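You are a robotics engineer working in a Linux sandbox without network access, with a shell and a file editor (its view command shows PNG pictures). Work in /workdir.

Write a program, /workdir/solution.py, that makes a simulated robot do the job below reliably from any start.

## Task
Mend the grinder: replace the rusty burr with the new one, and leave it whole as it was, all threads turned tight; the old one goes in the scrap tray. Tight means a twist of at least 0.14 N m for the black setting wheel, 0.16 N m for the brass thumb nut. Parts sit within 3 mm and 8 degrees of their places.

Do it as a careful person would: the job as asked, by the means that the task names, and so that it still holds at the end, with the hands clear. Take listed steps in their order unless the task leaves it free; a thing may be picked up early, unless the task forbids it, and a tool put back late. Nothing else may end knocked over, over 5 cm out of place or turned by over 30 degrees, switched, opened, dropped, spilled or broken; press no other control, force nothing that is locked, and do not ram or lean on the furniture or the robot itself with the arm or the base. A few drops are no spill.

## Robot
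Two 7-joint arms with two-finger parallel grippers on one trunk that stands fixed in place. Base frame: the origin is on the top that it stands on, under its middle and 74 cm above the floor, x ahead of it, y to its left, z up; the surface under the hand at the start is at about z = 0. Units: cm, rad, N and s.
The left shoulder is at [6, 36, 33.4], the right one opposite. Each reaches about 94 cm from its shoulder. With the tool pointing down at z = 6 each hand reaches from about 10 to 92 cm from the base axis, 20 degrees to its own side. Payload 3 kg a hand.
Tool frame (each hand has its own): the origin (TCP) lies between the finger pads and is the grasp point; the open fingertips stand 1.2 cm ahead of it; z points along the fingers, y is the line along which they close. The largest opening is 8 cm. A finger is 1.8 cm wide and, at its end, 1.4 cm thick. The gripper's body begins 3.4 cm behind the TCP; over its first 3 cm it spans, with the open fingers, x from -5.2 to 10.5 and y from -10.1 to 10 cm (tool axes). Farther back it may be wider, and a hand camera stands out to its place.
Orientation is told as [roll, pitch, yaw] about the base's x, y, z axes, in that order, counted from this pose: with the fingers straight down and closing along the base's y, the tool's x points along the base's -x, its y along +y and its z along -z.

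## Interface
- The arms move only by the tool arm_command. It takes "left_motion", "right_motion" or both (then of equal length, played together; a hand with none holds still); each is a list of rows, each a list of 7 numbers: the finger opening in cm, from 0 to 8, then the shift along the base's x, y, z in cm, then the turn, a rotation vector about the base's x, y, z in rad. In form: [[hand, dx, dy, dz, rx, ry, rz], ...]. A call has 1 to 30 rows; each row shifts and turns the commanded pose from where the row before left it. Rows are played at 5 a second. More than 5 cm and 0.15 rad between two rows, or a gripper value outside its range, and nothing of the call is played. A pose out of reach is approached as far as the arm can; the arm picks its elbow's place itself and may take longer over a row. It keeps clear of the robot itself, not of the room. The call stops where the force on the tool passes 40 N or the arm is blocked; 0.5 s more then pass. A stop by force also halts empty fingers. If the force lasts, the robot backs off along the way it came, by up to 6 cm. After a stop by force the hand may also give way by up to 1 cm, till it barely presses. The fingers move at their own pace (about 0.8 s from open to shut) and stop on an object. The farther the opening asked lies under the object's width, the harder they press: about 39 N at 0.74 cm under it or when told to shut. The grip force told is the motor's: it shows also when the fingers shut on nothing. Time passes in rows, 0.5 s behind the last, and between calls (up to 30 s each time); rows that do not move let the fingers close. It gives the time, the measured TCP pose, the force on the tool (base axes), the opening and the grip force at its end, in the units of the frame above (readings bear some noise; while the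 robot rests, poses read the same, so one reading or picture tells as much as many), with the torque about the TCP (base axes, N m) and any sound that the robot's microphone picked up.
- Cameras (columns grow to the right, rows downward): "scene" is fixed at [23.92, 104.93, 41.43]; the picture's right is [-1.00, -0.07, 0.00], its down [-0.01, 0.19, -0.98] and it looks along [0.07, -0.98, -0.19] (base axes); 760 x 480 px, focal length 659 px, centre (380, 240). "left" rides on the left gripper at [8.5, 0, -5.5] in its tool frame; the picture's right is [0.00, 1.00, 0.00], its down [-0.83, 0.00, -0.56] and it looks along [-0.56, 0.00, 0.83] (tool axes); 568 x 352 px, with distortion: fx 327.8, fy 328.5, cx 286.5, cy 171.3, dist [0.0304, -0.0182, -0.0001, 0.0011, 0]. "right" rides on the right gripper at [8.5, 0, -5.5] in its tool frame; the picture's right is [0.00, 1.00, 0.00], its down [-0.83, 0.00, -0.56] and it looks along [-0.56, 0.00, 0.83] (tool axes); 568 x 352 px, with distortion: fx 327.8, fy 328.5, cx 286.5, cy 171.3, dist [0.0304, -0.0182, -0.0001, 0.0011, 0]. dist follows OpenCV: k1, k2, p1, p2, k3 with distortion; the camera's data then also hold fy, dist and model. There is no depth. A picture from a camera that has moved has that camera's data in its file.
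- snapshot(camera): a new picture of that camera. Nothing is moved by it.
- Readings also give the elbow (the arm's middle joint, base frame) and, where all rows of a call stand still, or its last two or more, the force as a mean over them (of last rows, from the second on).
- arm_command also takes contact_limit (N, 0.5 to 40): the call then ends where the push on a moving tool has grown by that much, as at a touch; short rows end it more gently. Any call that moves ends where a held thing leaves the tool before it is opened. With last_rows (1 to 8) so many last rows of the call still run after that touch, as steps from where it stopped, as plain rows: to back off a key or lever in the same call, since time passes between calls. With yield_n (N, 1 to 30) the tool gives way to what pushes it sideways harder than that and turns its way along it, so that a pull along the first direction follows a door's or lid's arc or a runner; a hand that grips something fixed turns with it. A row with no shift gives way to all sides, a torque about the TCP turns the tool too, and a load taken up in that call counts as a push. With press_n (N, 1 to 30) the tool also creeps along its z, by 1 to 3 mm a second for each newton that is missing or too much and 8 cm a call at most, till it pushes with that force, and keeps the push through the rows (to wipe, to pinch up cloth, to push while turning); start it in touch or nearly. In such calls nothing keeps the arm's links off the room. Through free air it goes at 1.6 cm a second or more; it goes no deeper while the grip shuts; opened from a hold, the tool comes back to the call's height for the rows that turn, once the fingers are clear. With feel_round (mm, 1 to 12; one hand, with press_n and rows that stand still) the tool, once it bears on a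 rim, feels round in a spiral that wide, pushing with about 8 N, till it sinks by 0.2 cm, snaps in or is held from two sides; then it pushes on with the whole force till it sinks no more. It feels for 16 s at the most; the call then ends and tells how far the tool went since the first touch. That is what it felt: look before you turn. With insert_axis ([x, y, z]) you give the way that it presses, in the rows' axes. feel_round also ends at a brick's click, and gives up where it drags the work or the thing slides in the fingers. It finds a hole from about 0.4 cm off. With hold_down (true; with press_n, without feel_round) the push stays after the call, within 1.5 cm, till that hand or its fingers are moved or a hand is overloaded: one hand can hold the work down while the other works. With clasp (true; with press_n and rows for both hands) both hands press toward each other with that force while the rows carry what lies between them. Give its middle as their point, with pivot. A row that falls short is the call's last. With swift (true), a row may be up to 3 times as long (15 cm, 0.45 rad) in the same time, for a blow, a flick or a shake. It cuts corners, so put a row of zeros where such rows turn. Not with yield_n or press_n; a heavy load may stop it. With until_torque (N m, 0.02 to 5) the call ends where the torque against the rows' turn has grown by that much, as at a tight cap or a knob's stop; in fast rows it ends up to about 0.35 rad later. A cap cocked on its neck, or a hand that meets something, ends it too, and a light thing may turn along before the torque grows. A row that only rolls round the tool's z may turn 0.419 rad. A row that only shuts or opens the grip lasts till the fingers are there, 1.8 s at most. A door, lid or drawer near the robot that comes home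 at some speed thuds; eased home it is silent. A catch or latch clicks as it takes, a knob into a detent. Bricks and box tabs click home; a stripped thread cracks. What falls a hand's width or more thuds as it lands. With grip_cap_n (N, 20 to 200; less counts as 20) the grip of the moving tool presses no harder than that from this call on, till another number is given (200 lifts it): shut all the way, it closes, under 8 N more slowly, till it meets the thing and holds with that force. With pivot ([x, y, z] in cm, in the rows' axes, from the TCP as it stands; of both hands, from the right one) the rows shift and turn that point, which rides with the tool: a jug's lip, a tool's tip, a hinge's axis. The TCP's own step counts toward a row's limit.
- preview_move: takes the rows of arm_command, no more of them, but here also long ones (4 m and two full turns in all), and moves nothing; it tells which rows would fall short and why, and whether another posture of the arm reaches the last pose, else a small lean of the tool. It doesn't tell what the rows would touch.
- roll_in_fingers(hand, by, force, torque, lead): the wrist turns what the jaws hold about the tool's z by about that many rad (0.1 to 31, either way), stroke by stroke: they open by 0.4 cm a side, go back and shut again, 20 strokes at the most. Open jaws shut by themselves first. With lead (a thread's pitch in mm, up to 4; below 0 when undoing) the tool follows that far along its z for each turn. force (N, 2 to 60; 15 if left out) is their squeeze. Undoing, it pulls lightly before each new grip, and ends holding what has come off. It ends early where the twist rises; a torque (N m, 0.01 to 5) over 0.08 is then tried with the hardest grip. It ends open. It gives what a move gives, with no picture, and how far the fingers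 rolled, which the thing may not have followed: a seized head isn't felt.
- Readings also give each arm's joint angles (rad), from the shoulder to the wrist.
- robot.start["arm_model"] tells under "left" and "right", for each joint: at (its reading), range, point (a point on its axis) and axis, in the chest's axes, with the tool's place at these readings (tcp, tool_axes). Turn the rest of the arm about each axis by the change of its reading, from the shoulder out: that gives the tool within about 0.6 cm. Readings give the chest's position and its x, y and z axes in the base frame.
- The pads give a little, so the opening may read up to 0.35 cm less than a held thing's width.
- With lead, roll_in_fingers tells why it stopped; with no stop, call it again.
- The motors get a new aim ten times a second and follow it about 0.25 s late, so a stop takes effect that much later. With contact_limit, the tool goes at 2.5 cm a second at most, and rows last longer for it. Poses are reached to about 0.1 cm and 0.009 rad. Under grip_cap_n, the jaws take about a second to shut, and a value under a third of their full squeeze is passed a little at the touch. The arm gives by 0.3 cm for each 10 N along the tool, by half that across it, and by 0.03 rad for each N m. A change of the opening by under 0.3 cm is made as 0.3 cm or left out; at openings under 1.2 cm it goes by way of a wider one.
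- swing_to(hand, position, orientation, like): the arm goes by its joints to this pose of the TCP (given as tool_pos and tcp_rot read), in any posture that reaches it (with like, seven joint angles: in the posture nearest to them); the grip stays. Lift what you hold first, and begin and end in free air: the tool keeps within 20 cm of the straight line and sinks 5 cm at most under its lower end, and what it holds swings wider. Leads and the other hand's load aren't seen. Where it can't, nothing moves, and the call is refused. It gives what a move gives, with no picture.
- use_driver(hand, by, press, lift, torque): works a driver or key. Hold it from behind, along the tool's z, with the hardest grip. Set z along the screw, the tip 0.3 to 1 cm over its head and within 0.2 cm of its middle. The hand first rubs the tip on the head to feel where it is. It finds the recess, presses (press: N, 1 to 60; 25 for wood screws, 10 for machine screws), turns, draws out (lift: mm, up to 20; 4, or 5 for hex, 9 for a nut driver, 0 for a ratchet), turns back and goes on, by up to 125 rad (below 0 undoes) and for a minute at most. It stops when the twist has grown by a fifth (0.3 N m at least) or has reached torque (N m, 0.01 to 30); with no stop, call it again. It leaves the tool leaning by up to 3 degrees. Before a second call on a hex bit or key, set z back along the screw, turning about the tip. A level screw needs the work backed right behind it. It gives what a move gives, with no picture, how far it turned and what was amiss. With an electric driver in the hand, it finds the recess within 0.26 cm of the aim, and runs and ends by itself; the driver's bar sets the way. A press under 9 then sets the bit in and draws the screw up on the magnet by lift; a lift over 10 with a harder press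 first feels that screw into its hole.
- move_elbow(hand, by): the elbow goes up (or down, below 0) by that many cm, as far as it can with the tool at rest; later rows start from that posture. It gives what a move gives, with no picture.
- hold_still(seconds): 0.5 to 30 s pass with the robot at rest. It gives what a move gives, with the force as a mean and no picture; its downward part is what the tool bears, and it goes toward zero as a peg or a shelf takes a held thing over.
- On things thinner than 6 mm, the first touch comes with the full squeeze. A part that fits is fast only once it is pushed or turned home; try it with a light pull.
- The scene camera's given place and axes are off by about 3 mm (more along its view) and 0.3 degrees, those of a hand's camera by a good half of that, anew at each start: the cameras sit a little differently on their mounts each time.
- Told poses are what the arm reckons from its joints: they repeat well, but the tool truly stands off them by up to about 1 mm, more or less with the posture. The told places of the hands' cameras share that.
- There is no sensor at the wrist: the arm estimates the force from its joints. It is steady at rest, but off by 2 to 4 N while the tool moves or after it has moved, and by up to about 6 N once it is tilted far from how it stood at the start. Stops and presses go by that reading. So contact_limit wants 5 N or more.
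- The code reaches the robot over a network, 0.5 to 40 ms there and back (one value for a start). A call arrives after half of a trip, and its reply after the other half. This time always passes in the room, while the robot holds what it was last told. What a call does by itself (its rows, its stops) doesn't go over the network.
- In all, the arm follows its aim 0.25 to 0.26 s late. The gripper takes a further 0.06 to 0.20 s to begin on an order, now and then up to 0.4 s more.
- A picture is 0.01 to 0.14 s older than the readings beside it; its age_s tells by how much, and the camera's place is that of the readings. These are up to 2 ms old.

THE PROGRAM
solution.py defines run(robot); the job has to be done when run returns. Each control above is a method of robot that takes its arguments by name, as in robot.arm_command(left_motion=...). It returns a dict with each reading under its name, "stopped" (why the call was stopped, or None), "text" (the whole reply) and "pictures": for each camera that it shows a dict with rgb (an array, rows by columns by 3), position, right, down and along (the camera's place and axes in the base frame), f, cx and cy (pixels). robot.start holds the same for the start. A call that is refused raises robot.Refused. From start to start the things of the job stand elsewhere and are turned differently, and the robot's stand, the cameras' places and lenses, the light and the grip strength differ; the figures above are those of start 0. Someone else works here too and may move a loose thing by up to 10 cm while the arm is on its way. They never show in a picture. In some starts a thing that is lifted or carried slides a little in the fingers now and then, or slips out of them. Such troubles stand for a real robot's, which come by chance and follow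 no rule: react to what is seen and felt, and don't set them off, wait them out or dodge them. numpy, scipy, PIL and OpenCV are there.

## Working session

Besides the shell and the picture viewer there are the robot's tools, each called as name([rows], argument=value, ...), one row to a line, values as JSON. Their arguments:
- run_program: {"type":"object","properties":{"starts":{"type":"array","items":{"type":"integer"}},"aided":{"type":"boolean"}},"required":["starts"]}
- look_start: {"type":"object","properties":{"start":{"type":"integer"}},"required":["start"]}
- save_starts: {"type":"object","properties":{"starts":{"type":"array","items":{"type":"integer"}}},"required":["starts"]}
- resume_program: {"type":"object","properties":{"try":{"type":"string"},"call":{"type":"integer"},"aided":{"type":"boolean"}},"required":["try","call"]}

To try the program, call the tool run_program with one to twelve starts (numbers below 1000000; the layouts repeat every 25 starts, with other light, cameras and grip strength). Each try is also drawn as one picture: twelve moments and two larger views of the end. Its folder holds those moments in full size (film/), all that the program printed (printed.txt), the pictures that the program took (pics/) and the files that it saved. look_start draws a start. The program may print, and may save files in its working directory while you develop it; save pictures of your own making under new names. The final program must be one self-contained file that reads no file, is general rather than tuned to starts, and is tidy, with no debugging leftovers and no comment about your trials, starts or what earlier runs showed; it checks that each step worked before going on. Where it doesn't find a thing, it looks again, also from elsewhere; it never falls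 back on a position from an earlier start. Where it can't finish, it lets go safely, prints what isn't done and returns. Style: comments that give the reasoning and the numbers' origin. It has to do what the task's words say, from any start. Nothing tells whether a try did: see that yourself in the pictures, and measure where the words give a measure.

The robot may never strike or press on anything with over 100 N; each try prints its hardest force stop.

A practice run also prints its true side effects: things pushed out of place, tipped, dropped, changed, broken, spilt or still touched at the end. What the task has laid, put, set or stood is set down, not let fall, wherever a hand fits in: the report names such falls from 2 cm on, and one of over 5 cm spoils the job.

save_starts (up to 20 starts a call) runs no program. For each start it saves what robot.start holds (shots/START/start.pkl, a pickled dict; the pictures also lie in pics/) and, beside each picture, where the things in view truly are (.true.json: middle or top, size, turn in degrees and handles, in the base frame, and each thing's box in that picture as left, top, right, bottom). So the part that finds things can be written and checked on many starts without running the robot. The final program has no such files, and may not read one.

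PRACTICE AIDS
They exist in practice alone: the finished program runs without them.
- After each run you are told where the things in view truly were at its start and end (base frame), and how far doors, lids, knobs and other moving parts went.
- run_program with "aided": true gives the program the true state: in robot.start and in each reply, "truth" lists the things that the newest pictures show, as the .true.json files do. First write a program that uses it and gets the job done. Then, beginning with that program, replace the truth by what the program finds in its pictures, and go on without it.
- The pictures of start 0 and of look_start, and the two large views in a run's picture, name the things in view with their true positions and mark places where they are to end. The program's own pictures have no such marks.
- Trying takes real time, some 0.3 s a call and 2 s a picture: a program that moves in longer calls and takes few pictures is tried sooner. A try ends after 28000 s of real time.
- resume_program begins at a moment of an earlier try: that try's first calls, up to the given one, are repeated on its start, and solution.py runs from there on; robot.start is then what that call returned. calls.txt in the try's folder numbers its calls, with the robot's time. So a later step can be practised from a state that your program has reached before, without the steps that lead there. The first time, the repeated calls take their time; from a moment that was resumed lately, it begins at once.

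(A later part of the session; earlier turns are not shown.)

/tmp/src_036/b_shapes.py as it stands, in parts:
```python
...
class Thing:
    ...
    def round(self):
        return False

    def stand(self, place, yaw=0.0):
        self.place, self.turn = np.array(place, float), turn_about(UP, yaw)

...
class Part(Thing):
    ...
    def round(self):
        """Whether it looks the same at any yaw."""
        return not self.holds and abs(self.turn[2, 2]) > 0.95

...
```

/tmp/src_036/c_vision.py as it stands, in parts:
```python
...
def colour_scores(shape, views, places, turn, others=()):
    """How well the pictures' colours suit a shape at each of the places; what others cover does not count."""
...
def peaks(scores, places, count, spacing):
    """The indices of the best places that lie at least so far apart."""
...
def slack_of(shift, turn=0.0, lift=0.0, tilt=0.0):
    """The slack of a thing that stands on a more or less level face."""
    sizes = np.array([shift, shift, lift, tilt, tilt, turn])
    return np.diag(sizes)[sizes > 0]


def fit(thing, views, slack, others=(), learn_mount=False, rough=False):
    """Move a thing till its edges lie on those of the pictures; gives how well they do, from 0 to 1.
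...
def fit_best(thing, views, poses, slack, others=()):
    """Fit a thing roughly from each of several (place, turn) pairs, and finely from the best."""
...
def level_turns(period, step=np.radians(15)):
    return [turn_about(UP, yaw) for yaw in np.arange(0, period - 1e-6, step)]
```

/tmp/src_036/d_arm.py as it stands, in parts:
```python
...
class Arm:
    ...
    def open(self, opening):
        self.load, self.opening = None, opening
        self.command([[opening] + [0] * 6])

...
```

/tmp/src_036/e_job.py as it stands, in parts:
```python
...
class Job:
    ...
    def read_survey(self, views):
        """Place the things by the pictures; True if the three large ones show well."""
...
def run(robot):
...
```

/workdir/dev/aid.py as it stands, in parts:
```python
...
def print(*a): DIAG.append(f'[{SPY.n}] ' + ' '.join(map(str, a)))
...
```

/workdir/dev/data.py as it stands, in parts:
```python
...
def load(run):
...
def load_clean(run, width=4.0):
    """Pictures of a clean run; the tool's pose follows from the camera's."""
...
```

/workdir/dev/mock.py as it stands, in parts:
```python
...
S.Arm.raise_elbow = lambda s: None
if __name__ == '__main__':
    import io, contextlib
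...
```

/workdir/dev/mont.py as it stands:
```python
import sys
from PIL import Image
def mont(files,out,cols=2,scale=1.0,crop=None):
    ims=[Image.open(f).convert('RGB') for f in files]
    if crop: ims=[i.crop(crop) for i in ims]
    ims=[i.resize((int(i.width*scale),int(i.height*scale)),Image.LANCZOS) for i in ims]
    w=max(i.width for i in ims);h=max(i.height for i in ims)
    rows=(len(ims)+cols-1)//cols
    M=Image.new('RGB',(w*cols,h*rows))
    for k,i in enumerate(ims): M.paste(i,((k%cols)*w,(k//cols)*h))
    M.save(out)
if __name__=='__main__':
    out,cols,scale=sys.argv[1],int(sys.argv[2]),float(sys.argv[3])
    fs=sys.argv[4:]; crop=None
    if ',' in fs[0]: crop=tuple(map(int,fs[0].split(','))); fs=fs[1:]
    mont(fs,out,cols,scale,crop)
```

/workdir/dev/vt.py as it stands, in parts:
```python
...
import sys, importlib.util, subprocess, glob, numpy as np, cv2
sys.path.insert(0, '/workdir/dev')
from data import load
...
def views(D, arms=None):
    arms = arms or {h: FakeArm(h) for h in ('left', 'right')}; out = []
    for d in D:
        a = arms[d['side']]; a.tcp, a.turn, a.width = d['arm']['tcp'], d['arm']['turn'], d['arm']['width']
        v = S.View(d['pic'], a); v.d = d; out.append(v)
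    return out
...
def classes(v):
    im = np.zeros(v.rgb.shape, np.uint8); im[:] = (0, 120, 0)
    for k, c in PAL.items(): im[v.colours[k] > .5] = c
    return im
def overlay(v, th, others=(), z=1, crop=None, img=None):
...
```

run_program(starts=[124,125,126,127,128,129,130,131,132,133,134,135], aided=false)

```text
start 124: the program ran to its end; ended at 754 s after 634 calls; force stops 0; side effects: none; picture: runs/036_start124/film.png
truly, at the start (base frame, cm): grinder body middle [18.9, -23.8, 8.3], turned -47.0 degrees; new burr middle [17.3, 6.5, 1.9], turned 90.0 degrees; brass hopper middle [18.9, -23.8, 10.0], turned -47.0 degrees; crank middle [21.4, -26.4, 16.3], turned -47.0 degrees; black setting wheel middle [18.9, -23.8, 13.7], turned -47.0 degrees; brass thumb nut middle [18.9, -23.8, 16.4], turned -47.0 degrees; scrap top [51.7, -32.7, 0.4], turned -44.0 degrees; coffee maker brew button middle [59.0, 20.2, 37.2], slid to -0.0 (shut 0.0, open 0.3); coffee maker water tank middle [66.3, 17.1, 27.7], turned -135.0 degrees; capsule coffee maker middle [59.4, 24.0, 28.5], turned -135.0 degrees; coffee maker lid middle [54.3, 29.1, 39.9], turned to -0.0 degrees (shut 0.0, open 85.0); spice grinder leaflet middle [55.2, -7.1, 13.3], turned -51.0 degrees; capsule coffee maker cord middle [78.0, 12.9, 18.9]; capsule coffee maker plug middle [83.0, 13.1, 27.5], turned -135.0 degrees; frother jug middle [74.2, 33.2, 26.0], turned 45.0 degrees; scrap tray middle [51.7, -32.7, 1.1], turned -44.0 degrees
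truly, at the end (base frame, cm): grinder body middle [18.9, -23.8, 8.3], turned -47.0 degrees; new burr middle [18.9, -23.8, 9.0], turned 150.0 degrees; brass hopper middle [18.9, -23.8, 10.0], turned -47.0 degrees; crank middle [21.3, -26.5, 16.3], turned -48.0 degrees; black setting wheel middle [18.9, -23.8, 13.7], turned 47.0 degrees; brass thumb nut middle [18.9, -23.8, 16.4], turned 83.0 degrees; rusty burr middle [51.2, -32.7, 1.7], turned 106.0 degrees; scrap top [51.7, -32.7, 0.4], turned -44.0 degrees; spares board middle [15.5, 4.2, 0.5], turned -18.0 degrees; spice grinder leaflet middle [55.2, -7.1, 13.3], turned -51.0 degrees; scrap tray middle [51.7, -32.7, 1.1], turned -44.0 degrees
truly, parts that move: coffee maker brew button slides from 0 (shut) to 3 (open) mm: -0 at the start, -0 to -0 on the way, -0 at the end; coffee maker lid turns from 0 (shut) to 85 (open) degrees: -0 at the start, -0 to -0 on the way, -0 at the end
The setting wheel is tight, at 0.39 N m.
The thumb nut is tight, at 0.38 N m.
The grinder is mended.

start 125: the program ran to its end; ended at 726 s after 546 calls; force stops 0; side effects: none; picture: runs/036_start125/film.png
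truly, at the start (base frame, cm): grinder body middle [27.8, 21.3, 8.3], turned -150.0 degrees; new burr middle [52.1, 23.2, 1.9], turned -162.0 degrees; brass hopper middle [27.8, 21.3, 10.0], turned -150.0 degrees; crank middle [24.7, 19.5, 16.3], turned -150.0 degrees; black setting wheel middle [27.8, 21.3, 13.7], turned -150.0 degrees; brass thumb nut middle [27.8, 21.3, 16.4], turned -150.0 degrees; rusty burr middle [27.8, 21.3, 9.0], turned -150.0 degrees; scrap top [18.2, -8.4, 0.4], turned -134.0 degrees; coffee maker brew button middle [69.7, -16.6, 37.2], slid to -0.0 (shut 0.0, open 0.3); coffee maker lid middle [78.6, -11.9, 39.9], turned to -0.0 degrees (shut 0.0, open 85.0); spice grinder leaflet middle [56.0, 0.4, 13.3], turned -130.0 degrees; capsule coffee maker middle [73.5, -16.9, 28.5], turned 135.0 degrees; coffee maker water tank middle [66.6, -23.9, 27.7], turned 135.0 degrees
truly, at the end (base frame, cm): grinder body middle [27.8, 21.2, 8.3], turned -148.0 degrees; new burr middle [27.8, 21.1, 9.0], turned 32.0 degrees; brass hopper middle [27.8, 21.1, 10.0], turned -147.0 degrees; crank middle [24.7, 19.3, 16.3], turned -149.0 degrees; black setting wheel middle [27.8, 21.2, 13.7], turned -24.0 degrees; brass thumb nut middle [27.8, 21.2, 16.4], turned 145.0 degrees; rusty burr middle [17.8, -8.6, 1.7], turned -178.0 degrees; scrap top [18.2, -8.4, 0.4], turned -134.0 degrees; spice grinder leaflet middle [56.0, 0.4, 13.3], turned -130.0 degrees; spares board middle [51.2, 25.4, 0.5], turned -144.0 degrees; scrap tray middle [18.2, -8.4, 1.1], turned -134.0 degrees
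truly, parts that move: coffee maker brew button slides from 0 (shut) to 3 (open) mm: -0 at the start, -0 to -0 on the way, -0 at the end; coffee maker lid turns from 0 (shut) to 85 (open) degrees: -0 at the start, -0 to -0 on the way, -0 at the end; capsule coffee maker socket switch turns from -9 (shut) to 9 (open) degrees: 9 at the start, 9 to 9 on the way, 9 at the end
Trying again: the setting wheel slipped out of the fingers.
Trying again: the rusty burr slipped out of the fingers.
The setting wheel is tight, at 0.30 N m.
Trying again: the crank slipped out of the fingers.
The thumb nut is tight, at 0.33 N m.
The grinder is mended.

start 126: the program ran to its end; ended at 696 s after 527 calls; force stops 1, the hardest at 42 N; side effects: none; picture: runs/036_start126/film.png
truly, at the start (base frame, cm): grinder body middle [27.5, -7.2, 8.3], turned -39.0 degrees; new burr middle [11.5, 5.5, 1.9], turned -62.0 degrees; brass hopper middle [27.5, -7.2, 10.0], turned -39.0 degrees; crank middle [30.4, -9.5, 16.3], turned -39.0 degrees; black setting wheel middle [27.5, -7.2, 13.7], turned -39.0 degrees; brass thumb nut middle [27.5, -7.2, 16.4], turned -39.0 degrees; scrap top [53.4, -27.3, 0.4], turned -39.0 degrees; coffee maker brew button middle [59.0, 27.2, 37.2], slid to -0.0 (shut 0.0, open 0.3); coffee maker water tank middle [66.3, 24.2, 27.7], turned -135.0 degrees; capsule coffee maker socket switch middle [81.7, 17.8, 30.9], turned to 9.0 degrees (shut -9.0, open 9.0); coffee maker lid middle [54.3, 36.2, 39.9], turned to -0.0 degrees (shut 0.0, open 85.0); capsule coffee maker middle [59.4, 31.1, 28.5], turned -135.0 degrees; spice grinder leaflet middle [51.6, 3.9, 13.3], turned -42.0 degrees; capsule coffee maker plug middle [83.0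, 20.2, 27.5], turned -135.0 degrees; capsule coffee maker cord middle [78.0, 20.0, 18.9]
truly, at the end (base frame, cm): grinder body middle [27.5, -7.2, 8.3], turned -39.0 degrees; new burr middle [27.5, -7.2, 9.0], turned -62.0 degrees; brass hopper middle [27.5, -7.3, 10.0], turned -39.0 degrees; crank middle [30.2, -9.6, 16.3], turned -40.0 degrees; black setting wheel middle [27.5, -7.2, 13.7], turned 96.0 degrees; brass thumb nut middle [27.5, -7.2, 16.4], turned 149.0 degrees; rusty burr middle [53.2, -27.1, 1.7], turned -71.0 degrees; scrap top [53.4, -27.3, 0.4], turned -39.0 degrees; spice grinder leaflet middle [51.6, 3.9, 13.3], turned -42.0 degrees; spares board middle [11.5, 5.5, 0.5], turned -62.0 degrees; scrap tray middle [53.4, -27.3, 1.1], turned -39.0 degrees; coffee maker brew button middle [59.0, 27.2, 37.2], slid to -0.0 (shut 0.0, open 0.3)
truly, parts that move: coffee maker brew button slides from 0 (shut) to 3 (open) mm: -0 at the start, -0 to -0 on the way, -0 at the end; capsule coffee maker socket switch turns from -9 (shut) to 9 (open) degrees: 9 at the start, 9 to 9 on the way, 9 at the end; coffee maker lid turns from 0 (shut) to 85 (open) degrees: -0 at the start, -0 to -0 on the way, -0 at the end
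Trying again: the hopper slipped out of the fingers.
The setting wheel is tight, at 0.32 N m.
The thumb nut is tight, at 0.35 N m.
The grinder is mended.

start 127: the program ran to its end; ended at 643 s after 489 calls; force stops 0; side effects: none; picture: runs/036_start127/film.png
truly, at the start (base frame, cm): grinder body middle [29.0, -6.2, 8.3], turned -48.0 degrees; new burr middle [14.1, 4.2, 1.9], turned 8.0 degrees; brass hopper middle [29.0, -6.2, 10.0], turned -48.0 degrees; crank middle [31.4, -8.9, 16.3], turned -48.0 degrees; black setting wheel middle [29.0, -6.2, 13.7], turned -48.0 degrees; brass thumb nut middle [29.0, -6.2, 16.4], turned -48.0 degrees; scrap top [53.0, -26.3, 0.4], turned -16.0 degrees; coffee maker brew button middle [59.0, 27.2, 37.2], slid to -0.0 (shut 0.0, open 0.3); coffee maker power button middle [63.3, 31.5, 37.2], slid to -0.0 (shut 0.0, open 0.3); coffee maker water tank middle [66.3, 24.2, 27.7], turned -135.0 degrees; coffee maker lid middle [54.3, 36.2, 39.9], turned to -0.0 degrees (shut 0.0, open 85.0); capsule coffee maker middle [59.4, 31.1, 28.5], turned -135.0 degrees; spice grinder leaflet middle [54.1, 2.2, 13.3], turned -50.0 degrees; capsule coffee maker cord middle [78.0, 20.0, 18.9]; capsule coffee maker plug middle [83.0, 20.2, 27.5], turned -135.0 degrees
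truly, at the end (base frame, cm): grinder body middle [29.0, -6.2, 8.3], turned -48.0 degrees; new burr middle [28.9, -6.2, 9.0], turned -37.0 degrees; brass hopper middle [29.0, -6.2, 10.0], turned -48.0 degrees; crank middle [31.3, -8.9, 16.3], turned -50.0 degrees; black setting wheel middle [29.0, -6.2, 13.7], turned -21.0 degrees; brass thumb nut middle [29.0, -6.2, 16.4], turned -51.0 degrees; rusty burr middle [52.8, -26.3, 1.7], turned -45.0 degrees; scrap top [53.0, -26.3, 0.4], turned -16.0 degrees; spice grinder leaflet middle [54.1, 2.2, 13.3], turned -50.0 degrees; spares board middle [13.7, 7.6, 0.5], turned -46.0 degrees; scrap tray middle [53.0, -26.3, 1.1], turned -16.0 degrees; coffee maker brew button middle [59.0, 27.2, 37.2], slid to -0.0 (shut 0.0, open 0.3); coffee maker water tank middle [66.3, 24.2, 27.7], turned -135.0 degrees; capsule coffee maker middle [59.4, 31.1, 28.5], turned -135.0 degrees
truly, parts that move: coffee maker brew button slides from 0 (shut) to 3 (open) mm: -0 at the start, -0 to -0 on the way, -0 at the end; coffee maker power button slides from 0 (shut) to 3 (open) mm: -0 at the start, -0 to -0 on the way, -0 at the end; coffee maker lid turns from 0 (shut) to 85 (open) degrees: -0 at the start, -0 to -0 on the way, -0 at the end
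The setting wheel is tight, at 0.28 N m.
The thumb nut is tight, at 0.28 N m.
The grinder is mended.

start 128: the program ran to its end; ended at 666 s after 526 calls; force stops 0; side effects: none; picture: runs/036_start128/film.png
truly, at the start (base frame, cm): grinder body middle [25.0, -4.4, 8.3], turned -97.0 degrees; new burr middle [9.8, 8.4, 1.9], turned -47.0 degrees; brass hopper middle [25.0, -4.4, 10.0], turned -97.0 degrees; crank middle [24.5, -8.1, 16.3], turned -97.0 degrees; black setting wheel middle [25.0, -4.4, 13.7], turned -97.0 degrees; brass thumb nut middle [25.0, -4.4, 16.4], turned -97.0 degrees; scrap top [52.8, -26.1, 0.4], turned -43.0 degrees; coffee maker brew button middle [59.0, 27.2, 37.2], slid to -0.0 (shut 0.0, open 0.3); coffee maker lid middle [54.4, 36.2, 39.9], turned to -0.0 degrees (shut 0.0, open 85.0); coffee maker power button middle [63.3, 31.5, 37.2], slid to -0.0 (shut 0.0, open 0.3); coffee maker water tank middle [66.3, 24.2, 27.7], turned -135.0 degrees; capsule coffee maker middle [59.4, 31.1, 28.5], turned -135.0 degrees; spice grinder leaflet middle [53.8, 1.3, 13.3], turned -40.0 degrees
truly, at the end (base frame, cm): grinder body middle [25.0, -4.4, 8.3], turned -98.0 degrees; new burr middle [25.0, -4.4, 9.0], turned -45.0 degrees; brass hopper middle [25.0, -4.4, 10.0], turned -98.0 degrees; crank middle [24.5, -8.0, 16.3], turned -99.0 degrees; black setting wheel middle [25.0, -4.4, 13.7], turned 18.0 degrees; brass thumb nut middle [25.0, -4.4, 16.4], turned -148.0 degrees; rusty burr middle [53.0, -26.0, 1.7], turned -148.0 degrees; scrap top [52.8, -26.1, 0.4], turned -43.0 degrees; spares board middle [12.6, 9.8, 0.5], turned -23.0 degrees; spice grinder leaflet middle [53.8, 1.3, 13.3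], turned -40.0 degrees
truly, parts that move: coffee maker brew button slides from 0 (shut) to 3 (open) mm: -0 at the start, -0 to -0 on the way, -0 at the end; coffee maker lid turns from 0 (shut) to 85 (open) degrees: -0 at the start, -0 to -0 on the way, -0 at the end; coffee maker power button slides from 0 (shut) to 3 (open) mm: -0 at the start, -0 to -0 on the way, -0 at the end
Trying again: the setting wheel slipped out of the fingers.
The setting wheel is tight, at 0.27 N m.
The thumb nut is tight, at 0.34 N m.
The grinder is mended.

start 129: the program ran to its end; ended at 699 s after 532 calls; force stops 0; side effects: none; picture: runs/036_start129/film.png
truly, at the start (base frame, cm): grinder body middle [20.9, -10.7, 8.3], turned -76.0 degrees; new burr middle [16.6, 7.0, 1.9], turned -99.0 degrees; brass hopper middle [20.9, -10.7, 10.0], turned -76.0 degrees; crank middle [21.8, -14.2, 16.3], turned -76.0 degrees; black setting wheel middle [20.9, -10.7, 13.7], turned -76.0 degrees; brass thumb nut middle [20.9, -10.7, 16.4], turned -76.0 degrees; scrap top [52.5, -27.0, 0.4], turned -58.0 degrees; coffee maker brew button middle [59.0, 27.2, 37.2], slid to -0.0 (shut 0.0, open 0.3); spice grinder leaflet middle [53.5, 3.5, 13.3], turned -43.0 degrees; coffee maker water tank middle [66.3, 24.2, 27.7], turned -135.0 degrees; capsule coffee maker middle [59.4, 31.1, 28.5], turned -135.0 degrees; coffee maker lid middle [54.3, 36.2, 39.9], turned to -0.0 degrees (shut 0.0, open 85.0)
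truly, at the end (base frame, cm): grinder body middle [20.9, -10.7, 8.3], turned -76.0 degrees; new burr middle [20.9, -10.7, 9.0], turned -98.0 degrees; brass hopper middle [20.9, -10.7, 10.0], turned -76.0 degrees; crank middle [21.8, -14.2, 16.3], turned -76.0 degrees; black setting wheel middle [20.9, -10.7, 13.7], turned 169.0 degrees; brass thumb nut middle [20.9, -10.7, 16.4], turned 60.0 degrees; rusty burr middle [52.4, -26.6, 1.7], turned 165.0 degrees; scrap top [52.5, -27.0, 0.4], turned -58.0 degrees; spares board middle [13.7, 7.2, 0.5], turned -30.0 degrees; spice grinder leaflet middle [53.5, 3.5, 13.3], turned -43.0 degrees; scrap tray middle [52.5, -27.0, 1.1], turned -58.0 degrees
truly, parts that move: coffee maker brew button slides from 0 (shut) to 3 (open) mm: -0 at the start, -0 to -0 on the way, -0 at the end; coffee maker lid turns from 0 (shut) to 85 (open) degrees: -0 at the start, -0 to -0 on the way, -0 at the end
The setting wheel is tight, at 0.22 N m.
Trying again: the thumb nut slipped out of the fingers.
Trying again: the thumb nut needs a fresh look.
The thumb nut is tight, at 0.28 N m.
The grinder is mended.

start 130: the program ran to its end; ended at 745 s after 567 calls; force stops 0; side effects: none; picture: runs/036_start130/film.png
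truly, at the start (base frame, cm): grinder body middle [11.9, 15.6, 8.3], turned -116.0 degrees; new burr middle [31.6, 32.9, 1.9], turned 3.0 degrees; brass hopper middle [11.9, 15.6, 10.0], turned -116.0 degrees; crank middle [10.4, 12.3, 16.3], turned -116.0 degrees; black setting wheel middle [11.9, 15.6, 13.7], turned -116.0 degrees; brass thumb nut middle [11.9, 15.6, 16.4], turned -116.0 degrees; rusty burr middle [11.9, 15.6, 9.0], turned -116.0 degrees; scrap top [31.9, -22.7, 0.4], turned -89.0 degrees; coffee maker brew button middle [76.0, 12.5, 37.2], slid to -0.0 (shut 0.0, open 0.3); coffee maker water tank middle [79.0, 5.2, 27.7], turned 180.0 degrees; coffee maker lid middle [79.0, 22.1, 39.9], turned to -0.0 degrees (shut 0.0, open 85.0); capsule coffee maker middle [79.0, 15.0, 28.5], turned 180.0 degrees; capsule coffee maker socket switch middle [85.4, -10.2, 30.9], turned to 9.0 degrees (shut -9.0, open 9.0); mild coffee capsule middle [75.6, 40.4, 18.8], turned 179.0 degrees; spares board middle [29.4, 32.7, 0.5], turned -124.0 degrees; mild coffee capsule middle [75.7, 44.2, 18.8], turned 179.0 degrees
truly, at the end (base frame, cm): grinder body middle [12.0, 15.6, 8.3], turned -116.0 degrees; new burr middle [12.0, 15.7, 9.0], turned -87.0 degrees; brass hopper middle [12.0, 15.6, 10.0], turned -116.0 degrees; crank middle [10.3, 12.4, 16.3], turned -117.0 degrees; black setting wheel middle [12.0, 15.6, 13.7], turned 106.0 degrees; brass thumb nut middle [12.0, 15.6, 16.4], turned -39.0 degrees; spares board middle [29.3, 32.8, 0.5], turned -124.0 degrees; spice grinder leaflet middle [55.0, 3.0, 13.3], turned -89.0 degrees
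truly, parts that move: coffee maker brew button slides from 0 (shut) to 3 (open) mm: -0 at the start, -0 to -0 on the way, -0 at the end; coffee maker lid turns from 0 (shut) to 85 (open) degrees: -0 at the start, -0 to -0 on the way, -0 at the end; capsule coffee maker socket switch turns from -9 (shut) to 9 (open) degrees: 9 at the start, 9 to 9 on the way, 9 at the end
The setting wheel is tight, at 0.41 N m.
Trying again: the crank is not where it was.
The thumb nut is tight, at 0.29 N m.
The grinder is mended.

start 131: the program ran to its end; ended at 893 s after 652 calls; force stops 0; side effects: none; picture: runs/036_start131/film.png
truly, at the start (base frame, cm): grinder body middle [22.2, -8.8, 8.3], turned -36.0 degrees; new burr middle [13.3, 7.3, 1.9], turned -34.0 degrees; brass hopper middle [22.2, -8.8, 10.0], turned -36.0 degrees; crank middle [25.2, -10.9, 16.3], turned -36.0 degrees; black setting wheel middle [22.2, -8.8, 13.7], turned -36.0 degrees; brass thumb nut middle [22.2, -8.8, 16.4], turned -36.0 degrees; scrap top [53.5, -26.8, 0.4], turned -55.0 degrees; coffee maker brew button middle [59.0, 27.2, 37.2], slid to -0.0 (shut 0.0, open 0.3); coffee maker power button middle [63.3, 31.5, 37.2], slid to -0.0 (shut 0.0, open 0.3); coffee maker water tank middle [66.3, 24.2, 27.7], turned -135.0 degrees; coffee maker lid middle [54.4, 36.2, 39.9], turned to -0.0 degrees (shut 0.0, open 85.0); capsule coffee maker middle [59.4, 31.1, 28.5], turned -135.0 degrees; spice grinder leaflet middle [54.2, 5.9, 13.3], turned -45.0 degrees; capsule coffee maker plug middle [83.0, 20.2, 27.5], turned -135.0 degrees; capsule coffee maker cord middle [78.0, 20.0, 18.9]
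truly, at the end (base frame, cm): grinder body middle [22.2, -8.8, 8.3], turned -36.0 degrees; new burr middle [22.1, -8.8, 9.0], turned -34.0 degrees; brass hopper middle [22.2, -8.8, 10.0], turned -36.0 degrees; crank middle [25.1, -10.9, 16.3], turned -37.0 degrees; black setting wheel middle [22.2, -8.8, 13.7], turned 99.0 degrees; brass thumb nut middle [22.2, -8.8, 16.4], turned 102.0 degrees; rusty burr middle [53.4, -26.5, 1.7], turned -130.0 degrees; scrap top [53.5, -26.8, 0.4], turned -55.0 degrees; spares board middle [13.3, 7.3, 0.5], turned -34.0 degrees; spice grinder leaflet middle [54.2, 5.9, 13.3], turned -45.0 degrees
truly, parts that move: coffee maker brew button slides from 0 (shut) to 3 (open) mm: -0 at the start, -0 to -0 on the way, -0 at the end; coffee maker power button slides from 0 (shut) to 3 (open) mm: -0 at the start, -0 to -0 on the way, -0 at the end; coffee maker lid turns from 0 (shut) to 85 (open) degrees: -0 at the start, -0 to -0 on the way, -0 at the end
The setting wheel is tight, at 0.46 N m.
Trying again: the crank slipped out of the fingers.
Trying again: the crank slipped out of the fingers.
Trying again: the crank is not where it was.
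Trying again: the crank needs a fresh look.
The thumb nut is tight, at 0.33 N m.
The grinder is mended.

start 132: the program ran to its end; ended at 270 s after 180 calls; force stops 0; side effects: none; picture: runs/036_start132/film.png
truly, at the start (base frame, cm): grinder body middle [17.4, 15.7, 8.3], turned -103.0 degrees; new burr middle [28.5, 29.0, 1.9], turned -52.0 degrees; brass hopper middle [17.4, 15.7, 10.0], turned -103.0 degrees; crank middle [16.6, 12.1, 16.3], turned -103.0 degrees; black setting wheel middle [17.4, 15.7, 13.7], turned -103.0 degrees; brass thumb nut middle [17.4, 15.7, 16.4], turned -103.0 degrees; coffee maker brew button middle [76.0, 12.5, 37.2], slid to -0.0 (shut 0.0, open 0.3); coffee maker lid middle [79.0, 22.1, 39.9], turned to -0.0 degrees (shut 0.0, open 85.0); mild coffee capsule middle [75.6, 40.4, 18.8], turned 179.0 degrees; mild coffee capsule middle [75.7, 44.2, 18.8], turned 179.0 degrees; coffee maker water tank middle [79.0, 5.2, 27.7], turned 180.0 degrees; dark coffee capsule middle [79.5, 40.5, 18.8], turned 180.0 degrees; dark coffee capsule middle [79.5, 44.2, 18.8], turned 179.0 degrees; capsule tray middle [79.0, 42.0, 18.3], turned 180.0 degrees; capsule coffee maker socket switch middle [85.4, -10.2, 30.9], turned to 9.0 degrees (shut -9.0, open 9.0); spice grinder leaflet middle [54.8, 8.1, 13.3], turned -87.0 degrees
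truly, at the end (base frame, cm): grinder body middle [17.4, 15.7, 8.3], turned -103.0 degrees; new burr middle [28.5, 29.0, 1.9], turned -52.0 degrees; brass hopper middle [17.4, 15.7, 10.0], turned -103.0 degrees; crank middle [16.6, 12.1, 16.3], turned -103.0 degrees; black setting wheel middle [17.4, 15.7, 13.7], turned -103.0 degrees; brass thumb nut middle [17.4, 15.7, 16.4], turned -103.0 degrees; rusty burr middle [17.4, 15.7, 9.0], turned -103.0 degrees; scrap top [32.0, -19.0, 0.4], turned -90.0 degrees; spares board middle [28.9, 31.4, 0.5], turned -86.0 degrees; spice grinder leaflet middle [54.8, 8.1, 13.3], turned -87.0 degrees; scrap tray middle [32.0, -19.0, 1.1], turned -90.0 degrees
truly, parts that move: coffee maker brew button slides from 0 (shut) to 3 (open) mm: -0 at the start, -0 to -0 on the way, -0 at the end; coffee maker lid turns from 0 (shut) to 85 (open) degrees: -0 at the start, -0 to -0 on the way, -0 at the end; capsule coffee maker socket switch turns from -9 (shut) to 9 (open) degrees: 9 at the start, 9 to 9 on the way, 9 at the end
Stopped: the new burr is nowhere to be seen.  Not done: take off the thumb nut; take off the crank; take off the setting wheel; take off the hopper; put the rusty burr in the tray; put on the new burr; put on the hopper; put on the setting wheel tight; put on the crank; put on the thumb nut tight; check the work.

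start 133: the program ran to its end; ended at 248 s after 220 calls; force stops 0; side effects: none; picture: runs/036_start133/film.png
truly, at the start (base frame, cm): grinder body middle [21.8, -12.5, 8.3], turned -96.0 degrees; new burr middle [12.2, 6.3, 1.9], turned -78.0 degrees; brass hopper middle [21.8, -12.5, 10.0], turned -96.0 degrees; crank middle [21.4, -16.1, 16.3], turned -96.0 degrees; black setting wheel middle [21.8, -12.5, 13.7], turned -96.0 degrees; brass thumb nut middle [21.8, -12.5, 16.4], turned -96.0 degrees; scrap top [52.8, -33.7, 0.4], turned -43.0 degrees; coffee maker brew button middle [59.0, 20.2, 37.2], slid to -0.0 (shut 0.0, open 0.3); coffee maker lid middle [54.3, 29.1, 39.9], turned to -0.0 degrees (shut 0.0, open 85.0); coffee maker power button middle [63.3, 24.4, 37.2], slid to -0.0 (shut 0.0, open 0.3); spice grinder leaflet middle [47.4, 0.8, 13.3], turned -48.0 degrees; coffee maker water tank middle [66.3, 17.1, 27.7], turned -135.0 degrees; capsule coffee maker middle [59.4, 24.0, 28.5], turned -135.0 degrees; scrap tray middle [52.8, -33.7, 1.1], turned -43.0 degrees
truly, at the end (base frame, cm): grinder body middle [21.8, -12.5, 8.3], turned -96.0 degrees; new burr middle [12.2, 6.3, 1.9], turned -78.0 degrees; brass hopper middle [21.8, -12.5, 10.0], turned -96.0 degrees; crank middle [21.4, -16.2, 16.1], turned -96.0 degrees; black setting wheel middle [21.8, -12.5, 13.7], turned -96.0 degrees; brass thumb nut middle [38.0, -18.0, 0.9], turned 39.0 degrees; rusty burr middle [21.8, -12.5, 9.0], turned -96.0 degrees; scrap top [52.8, -33.7, 0.4], turned -43.0 degrees; spice grinder leaflet middle [47.4, 0.8, 13.3], turned -48.0 degrees; scrap tray middle [52.8, -33.7, 1.1], turned -43.0 degrees; spares board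 middle [13.3, 4.9, 0.5], turned -55.0 degrees
truly, parts that move: coffee maker brew button slides from 0 (shut) to 3 (open) mm: -0 at the start, -0 to -0 on the way, -0 at the end; coffee maker lid turns from 0 (shut) to 85 (open) degrees: -0 at the start, -0 to -0 on the way, -0 at the end; coffee maker power button slides from 0 (shut) to 3 (open) mm: -0 at the start, -0 to -0 on the way, -0 at the end
Trying again: something is in the way of the thumb nut.
Trying again: something is in the way of the thumb nut.
Trying again: something is in the way of the thumb nut.
Trying again: something is in the way of the thumb nut.
Trying again: something is in the way of the thumb nut.
Trying again: something is in the way of the thumb nut.
Trying again: something is in the way of the thumb nut.
Trying again: something is in the way of the thumb nut.
Trying again: something is in the way of the thumb nut.
Trying again: something is in the way of the thumb nut.
Trying again: something is in the way of the thumb nut.
Trying again: something is in the way of the thumb nut.
Trying again: something is in the way of the thumb nut.
Trying again: something is in the way of the thumb nut.
Trying again: something is in the way of the thumb nut.
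Trying again: something is in the way of the thumb nut.
While letting go: something is in the way of the thumb nut.
Stopped: the thumb nut did not get there in 16 tries.  Not done: take off the thumb nut; take off the crank; take off the setting wheel; take off the hopper; put the rusty burr in the tray; put on the new burr; put on the hopper; put on the setting wheel tight; put on the crank; put on the thumb nut tight; check the work.

start 134: the program ran to its end; ended at 736 s after 535 calls; force stops 0; side effects: none; picture: runs/036_start134/film.png
truly, at the start (base frame, cm): grinder body middle [21.8, -8.7, 8.3], turned -82.0 degrees; new burr middle [10.1, 11.2, 1.9], turned -115.0 degrees; brass hopper middle [21.8, -8.7, 10.0], turned -82.0 degrees; crank middle [22.4, -12.3, 16.3], turned -82.0 degrees; black setting wheel middle [21.8, -8.7, 13.7], turned -82.0 degrees; brass thumb nut middle [21.8, -8.7, 16.4], turned -82.0 degrees; scrap top [53.4, -28.4, 0.4], turned -55.0 degrees; coffee maker brew button middle [59.0, 27.2, 37.2], slid to -0.0 (shut 0.0, open 0.3); coffee maker water tank middle [66.3, 24.2, 27.7], turned -135.0 degrees; spice grinder leaflet middle [51.4, 4.5, 13.3], turned -47.0 degrees; capsule coffee maker middle [59.4, 31.1, 28.5], turned -135.0 degrees; capsule coffee maker socket switch middle [81.7, 17.8, 30.9], turned to 9.0 degrees (shut -9.0, open 9.0); scrap tray middle [53.4, -28.4, 1.1], turned -55.0 degrees
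truly, at the end (base frame, cm): grinder body middle [21.8, -8.7, 8.3], turned -82.0 degrees; new burr middle [21.8, -8.8, 9.0], turned -116.0 degrees; brass hopper middle [21.9, -8.8, 10.0], turned 98.0 degrees; crank middle [22.3, -12.3, 16.3], turned -83.0 degrees; black setting wheel middle [21.8, -8.7, 13.7], turned 71.0 degrees; brass thumb nut middle [21.8, -8.7, 16.4], turned 13.0 degrees; rusty burr middle [53.7, -28.9, 1.7], turned -178.0 degrees; scrap top [53.4, -28.4, 0.4], turned -55.0 degrees; spares board middle [11.6, 13.1, 0.5], turned -30.0 degrees; spice grinder leaflet middle [51.4, 4.5, 13.3], turned -47.0 degrees
truly, parts that move: coffee maker brew button slides from 0 (shut) to 3 (open) mm: -0 at the start, -0 to -0 on the way, -0 at the end; capsule coffee maker socket switch turns from -9 (shut) to 9 (open) degrees: 9 at the start, 9 to 9 on the way, 9 at the end
Trying again: the hopper slipped out of the fingers.
Trying again: the hopper needs a fresh look.
The setting wheel is tight, at 0.31 N m.
The thumb nut is tight, at 0.27 N m.
The grinder is mended.

start 135: the program ran to its end; ended at 819 s after 590 calls; force stops 0; side effects: none; picture: runs/036_start135/film.png
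truly, at the start (base frame, cm): grinder body middle [22.4, 20.1, 8.3], turned -57.0 degrees; new burr middle [41.5, 36.8, 1.9], turned 155.0 degrees; brass hopper middle [22.4, 20.1, 10.0], turned -57.0 degrees; crank middle [24.4, 17.0, 16.3], turned -57.0 degrees; black setting wheel middle [22.4, 20.1, 13.7], turned -57.0 degrees; brass thumb nut middle [22.4, 20.1, 16.4], turned -57.0 degrees; scrap top [37.7, -19.0, 0.4], turned -94.0 degrees; coffee maker brew button middle [81.0, 17.5, 37.2], slid to -0.0 (shut 0.0, open 0.3); coffee maker water tank middle [84.0, 10.2, 27.7], turned 180.0 degrees; spice grinder leaflet middle [59.2, 15.2, 13.3], turned -99.0 degrees; capsule coffee maker socket switch middle [90.4, -5.2, 30.9], turned to 9.0 degrees (shut -9.0, open 9.0); capsule coffee maker middle [84.0, 20.0, 28.5], turned 180.0 degrees; capsule coffee maker cord middle [89.3, -1.0, 18.9]; capsule coffee maker plug middle [93.0, -4.4, 27.5], turned 180.0 degrees; coffee maker lid middle [84.0, 27.1, 39.9], turned to -0.0 degrees (shut 0.0, open 85.0); spares board middle [38.7, 35.0, 0.5], turned -98.0 degrees
truly, at the end (base frame, cm): grinder body middle [22.4, 20.1, 8.3], turned -57.0 degrees; new burr middle [22.4, 20.0, 9.0], turned 58.0 degrees; brass hopper middle [22.4, 20.1, 10.0], turned -57.0 degrees; crank middle [24.3, 17.0, 16.3], turned -58.0 degrees; black setting wheel middle [22.4, 20.1, 13.7], turned 82.0 degrees; brass thumb nut middle [22.4, 20.1, 16.4], turned -62.0 degrees; rusty burr middle [37.4, -19.1, 1.7], turned -35.0 degrees; scrap top [37.7, -19.0, 0.4], turned -94.0 degrees; spares board middle [38.5, 35.0, 0.5], turned -97.0 degrees; spice grinder leaflet middle [59.2, 15.2, 13.3], turned -99.0 degrees
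truly, parts that move: coffee maker brew button slides from 0 (shut) to 3 (open) mm: -0 at the start, -0 to -0 on the way, -0 at the end; capsule coffee maker socket switch turns from -9 (shut) to 9 (open) degrees: 9 at the start, 9 to 9 on the way, 9 at the end; coffee maker lid turns from 0 (shut) to 85 (open) degrees: -0 at the start, -0 to -0 on the way, -0 at the end
Trying again: the hopper slipped out of the fingers.
Trying again: the hopper needs a fresh look.
The setting wheel is tight, at 0.39 N m.
The thumb nut is tight, at 0.30 N m.
The grinder is mended.
```

```bash
cd /workdir; ls runs/036_start132/pics | grep png | sort -n | xargs; python3 dev/mont.py v/m.png 2 1 $(ls runs/036_start132/pics/*.png | grep -v 000_ | sort -V | head -4); tail -n +60 runs/036_start133/calls.txt | head -60 | cut -c1-160 | xargs -n 40; ls runs/036_start133/pics | grep png | sort -n | xargs
```

```text
000_left.png 000_right.png 000_scene.png 006_left.png 007_right.png 010_left.png 011_right.png 025_right.png 029_right.png 034_right.png 038_right.png 041_right.png 053_right.png 057_right.png 067_right.png 075_right.png 081_right.png 087_right.png 093_right.png 098_right.png 103_right.png 107_right.png 128_left.png 132_left.png 135_left.png 138_left.png 142_left.png 146_left.png 151_left.png 156_left.png 159_left.png 166_left.png 172_left.png 178_left.png 184_left.png 189_left.png 195_left.png 202_left.png 206_left.png
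60 89.3 s arm_command 61 92.2 s arm_command 62 93.1 s arm_command 63 96.0 s arm_command 64 96.9 s arm_command 65 99.8 s arm_command 66 100.7 s arm_command 67 103.6 s arm_command 68 104.7 s arm_command 69 107.6 s arm_command
70 108.5 s arm_command 71 111.5 s arm_command 72 112.5 s arm_command 73 115.5 s arm_command 74 116.3 s arm_command 75 119.3 s arm_command 76 120.2 s arm_command 77 123.1 s arm_command 78 123.8 s arm_command 79 125.1 s arm_command
80 126.5 s preview_move 81 128.0 s arm_command 82 129.2 s arm_command 83 129.2 s preview_move 84 130.2 s arm_command 85 131.3 s arm_command 86 132.3 s arm_command 87 133.2 s arm_command 88 134.1 s preview_move 89 134.8 s arm_command
90 135.5 s arm_command 91 135.5 s preview_move 92 136.4 s arm_command 93 137.4 s arm_command 94 138.5 s arm_command 95 139.4 s arm_command 96 140.7 s preview_move 97 141.4 s arm_command 98 142.1 s arm_command 99 142.1 s preview_move
100 143.0 s arm_command 101 144.2 s arm_command 102 145.4 s arm_command 103 146.3 s arm_command 104 147.6 s preview_move 105 148.3 s arm_command 106 149.0 s arm_command 107 149.0 s preview_move 108 149.9 s arm_command 109 151.1 s arm_command
110 152.2 s arm_command 111 153.1 s arm_command 112 154.3 s preview_move 113 155.0 s arm_command 114 155.8 s arm_command 115 155.8 s preview_move 116 156.7 s arm_command 117 157.6 s arm_command 118 158.8 s arm_command 119 159.7 s arm_command
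000_left.png 000_right.png 000_scene.png 006_left.png 007_right.png 010_left.png 011_right.png 025_left.png 029_left.png 034_left.png 038_left.png 041_left.png 048_left.png 051_left.png
```

View /workdir/v/m.png

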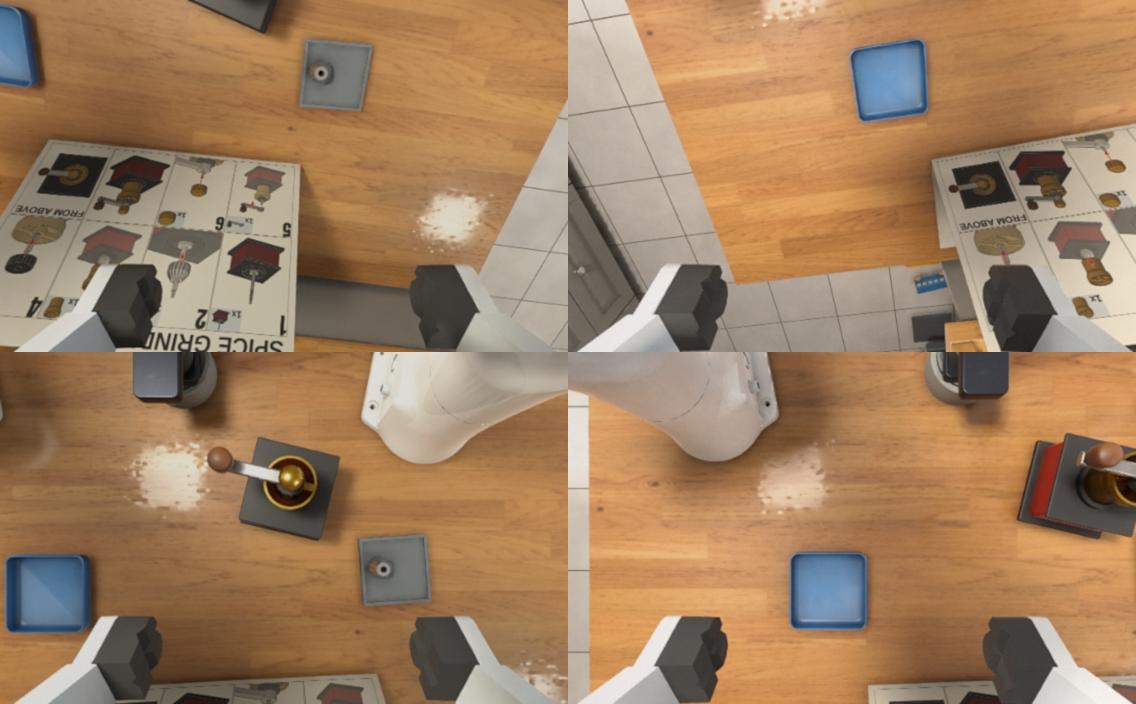

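```bash
cd /workdir; sed -n '/^def find/,/^def recognise/p' dev/src/c_vision.py; cat > dev/t_burr.py <<'EOF'
import sys,pickle,json; sys.path.insert(0,'/workdir/dev')
from vt import *
from data import load_clean
def job_of(run):
    n=int(run.split('start')[1]); st=pickle.load(open(f'/workdir/shots/{n%25}/start.pkl','rb'))
    class R: start=st
    j=S.Job(R); D=load_clean(run); T={}
    for f in glob.glob(f'/workdir/shots/{n%25}/pics/*.true.json'):
        for t in json.load(open(f))['things']: T[t['name']]=t
    return j,D,T
if __name__=='__main__':
    j,D,T=job_of('/workdir/runs/036_start132'); V=views(D[:4]); print(j.read_survey(V), j.board.place, j.new.place, j.missing and 'missing', T['new burr']['centre'])
    print('fit there',S.fit(j.new,V,S.slack_of(.3),[j.grinder]))
    j.new.stand([28.5,29,.6]); print('fit true',S.fit(j.new,V,S.slack_of(.3),[j.grinder]),j.new.place, [round(S.fit(S.replace(j.new),[v],S.slack_of(.3),[j.grinder]),2) for v in V])
    ims=[overlay(v,j.new,[j.grinder],z=5,crop=150) for v in V[::2]]; cv2.imwrite('/workdir/v/b.png',np.hstack(ims)[...,::-1])
EOF
python3 dev/t_burr.py; tail -12 dev/vt.py
```

```text
def find(thing, views, places, turns, others=()):
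    """Set a thing where the pictures show it best, among the places and turns; gives that merit.

    Its colours pick the likely places, and its edges decide among them and among the turns.
    """
    size = np.ptp(thing.shape.cloud[:, 1])
    scores = np.array([colour_scores(thing.shape, views, places, turn, others) for turn in turns])
    found = []
    for index in peaks(scores.max(0), places, 2, size / 2):
        edges = fit_best(thing, views, [(places[index], turn) for turn in turns], slack_of(1.3, 0.2), others)
        colours = colour_scores(thing.shape, views, thing.place[None], thing.turn, others)[0]
        found.append((edges + 0.5 * colours, thing.place, thing.turn))
    merit, thing.place, thing.turn = max(found, key=lambda item: item[0])
    return merit


def lump_scores(view, places, part, known):
    """How much each place looks like a lump of a part's size and colour, and whether the picture can tell.

    The known parts and the lamps' glare do not count; but a lump may end against a known part.
    """
    eye, axes = view.camera()
    glare = cv2.dilate(cv2.erode(view.colours['glare'], np.ones((9, 9))), np.ones((35, 35)))
    taken = view.cover(known, 3)
    clear = view.clear * (1 - glare) * (1 - taken)
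    ways, middles = circle(1, 0, count=12)[:, None, :2], view.project(places)
    radii = 0.54 * part.width * view.focal[0] / np.maximum((places - eye) @ axes[:, 2], 5)
    rings = lambda *sizes: middles[:, None, None] + ways * np.multiply.outer(radii, sizes)[:, None, :, None]
    pixels = rings(*np.linspace(0.5, 1.4, 13))  # from the burr's top face out to a part's corners
    strengths = (view.edge_strength(pixels, ways) * sample(clear, pixels) + 0.4 * sample(taken, pixels)).max(2)
    edges = np.sort(strengths, axis=1)[:, :8].mean(1)  # a straight edge fills only the best third
    inside, outside = (sample(view.colours[part.shape.colour] * clear, rings(*sizes)).mean((1, 2)) for sizes in ((0.3, 0.7), (1.9,)))
    return edges + 0.4 * np.maximum(inside - outside, 0), sample(clear, middles)


def colour_share(thing, views):
    """How much of what a thing covers in the pictures has its colour."""
    metal = replace(thing, shape=Shape(thing.shape.pieces[:2]))  # only the crank has a third piece: its wooden knob
    masks = [view.cover([metal]) * view.clear for view in views]
    found = sum((mask * view.colours[thing.shape.colour]).sum() for mask, view in zip(masks, views))
    return found / (sum(mask.sum() for mask in masks) + 1)


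def shows_hole(part, views):
    """Whether the face that a standing part turns up has a hole, which is under half as bright as what surrounds it."""
    top = np.append(part.place[:2], part.world(part.shape.extremes)[:, 2].max())
    shades = [[sample(view.rgb.mean(2), view.project(top + circle(radius, 0))) for radius in (0.15, 0.6)] for view in views]
    return any(inside.min() < 0.5 * np.median(outside) for inside, outside in shades)


def recognise(part, views, spot, others, propped):
True [50.79 57.8   0.  ] [52.04 53.54  0.6 ] missing [28.5, 29.0, 1.9]
fit there 0.20478982372325738
fit true 0.6293138125668708 [28.41 28.75  0.6 ] [np.float64(0.57), 0.0, np.float64(0.62), 0.0]
    for v in V: v.mount[:]=M.get((run,v.d['side']),0)
    return D,V
def cases(name=None):
    for c in pickle.load(open('/workdir/v/cases.pkl','rb')):
        if name and c['name']!=name: continue
        arms={h:FakeArm(h) for h in ('left','right')}; views(c['first'][:2],arms); V=views(c['D'],arms)
        for v in V: v.mount[:]=v.d['arm']['mount']
        B=c['B']; P={t.name:t for t in S.make_parts()}; p=P[c['name']]; p.place,p.turn=B[c['name']][:2]
        g=S.Thing('grinder',S.BODY); g.place,g.turn=B['grinder'][:2]
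        for k,t in P.items():
            if B[k][2]: g.shape=g.shape.carrying(t.shape,t.seat)
        yield c,V,p,g
```

View /workdir/v/b.png

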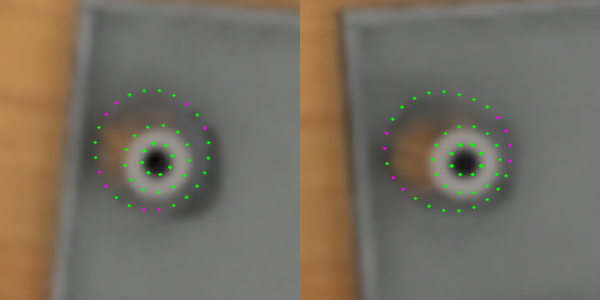

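```bash
cd /workdir; cat > dev/t_board.py <<'EOF'
import sys; sys.path.insert(0,'/workdir/dev')
from t_burr import *
j,D,T=job_of('/workdir/runs/036_start132'); V=views(D[:4]); j.read_survey(V); b=j.board
places=j.table.places(2); turns=S.level_turns(S.TURN/4); others=(j.grinder,j.tray)
sc=np.array([S.colour_scores(b.shape,V,places,t,others) for t in turns]).max(0)
for i in S.peaks(sc,places,6,5):
    e=S.fit_best(b,V,[(places[i],t) for t in turns],S.slack_of(1.3,.2),others); c=S.colour_scores(b.shape,V,b.place[None],b.turn,others)[0]
    print(places[i],'colour %.2f'%sc[i],b.place,'edges %.2f colour %.2f merit %.2f'%(e,c,e+.5*c), 'top',j.table.top[tuple((places[i][:2]-j.table.CORNER).astype(int))])
b.stand([28.9,31.4,0],np.radians(-86)); e=S.fit(b,V,S.slack_of(.5,.1),others); c=S.colour_scores(b.shape,V,b.place[None],b.turn,others)[0]; print('true',b.place,e,c,e+.5*c)
j.read_survey(V)
cv2.imwrite('/workdir/v/b.png',np.vstack([np.hstack([overlay(V[k],j.board),classes(V[k])]) for k in (0,2)])[...,::-1])
EOF
python3 dev/t_board.py; cat dev/t_survey.py | head -30
```

```text
[50. 58.  0.] colour 0.84 [50.79 57.8   0.  ] edges 0.33 colour 0.93 merit 0.79 top True
[-2.  0.  0.] colour 0.84 [-0.97 -0.09  0.  ] edges 0.29 colour 0.74 merit 0.66 top False
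[30. 32.  0.] colour 0.79 [28.95 31.14  0.  ] edges 0.54 colour 1.18 merit 1.14 top False
[  8. -60.   0.] colour 0.74 [  7.64 -59.86   0.  ] edges 0.31 colour 0.65 merit 0.63 top False
[50. 24.  0.] colour 0.73 [48.93 24.37  0.  ] edges 0.35 colour 0.70 merit 0.70 top False
[  2. -32.   0.] colour 0.71 [  3.45 -31.82   0.  ] edges 0.20 colour 0.70 merit 0.56 top False
true [28.95 31.14  0.  ] 0.5463573727053784 1.18396 1.1383373531741285
import sys; sys.path.insert(0,'/workdir/dev')
from vt import *
import time
class R:
    start=pickle.load(open('/workdir/shots/0/start.pkl','rb'))
find=S.find; M=[]
def spy(*a,**k):
    m=find(*a,**k); M.append(m); return m
S.find=spy; fb=S.fit_best
def spy2(t,*a,**k):
    q=fb(t,*a,**k)
    if t.name=='new burr': M.append(q)
    return q
S.fit_best=spy2
for run in sorted(glob.glob('/workdir/runs/02[057]_start*'))[int(sys.argv[1])::2]:
    D=load(run); V=views(D[:4]); T=things({**D[-1]['truth'],**D[min(8,len(D)-1)]['truth'],**D[3]['truth']}); t0=time.time(); M.clear()
    j=S.Job(R); j.read_survey(V); s=run[-11:]
    for th,m in zip((j.grinder,j.tray,j.board,j.new),M):
        t=T.get(th.name); s+=' | %s %.2f'%(th.name[:5],m)+(' off %.1f %.0f'%(S.apart(th.place,t.place),np.degrees(S.wrap(th.yaw-t.yaw,np.pi/2 if th is not j.grinder else S.TURN)) * (th is not j.new)) if t else ' ?')
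    print(s,'%.0fs'%(time.time()-t0))
```

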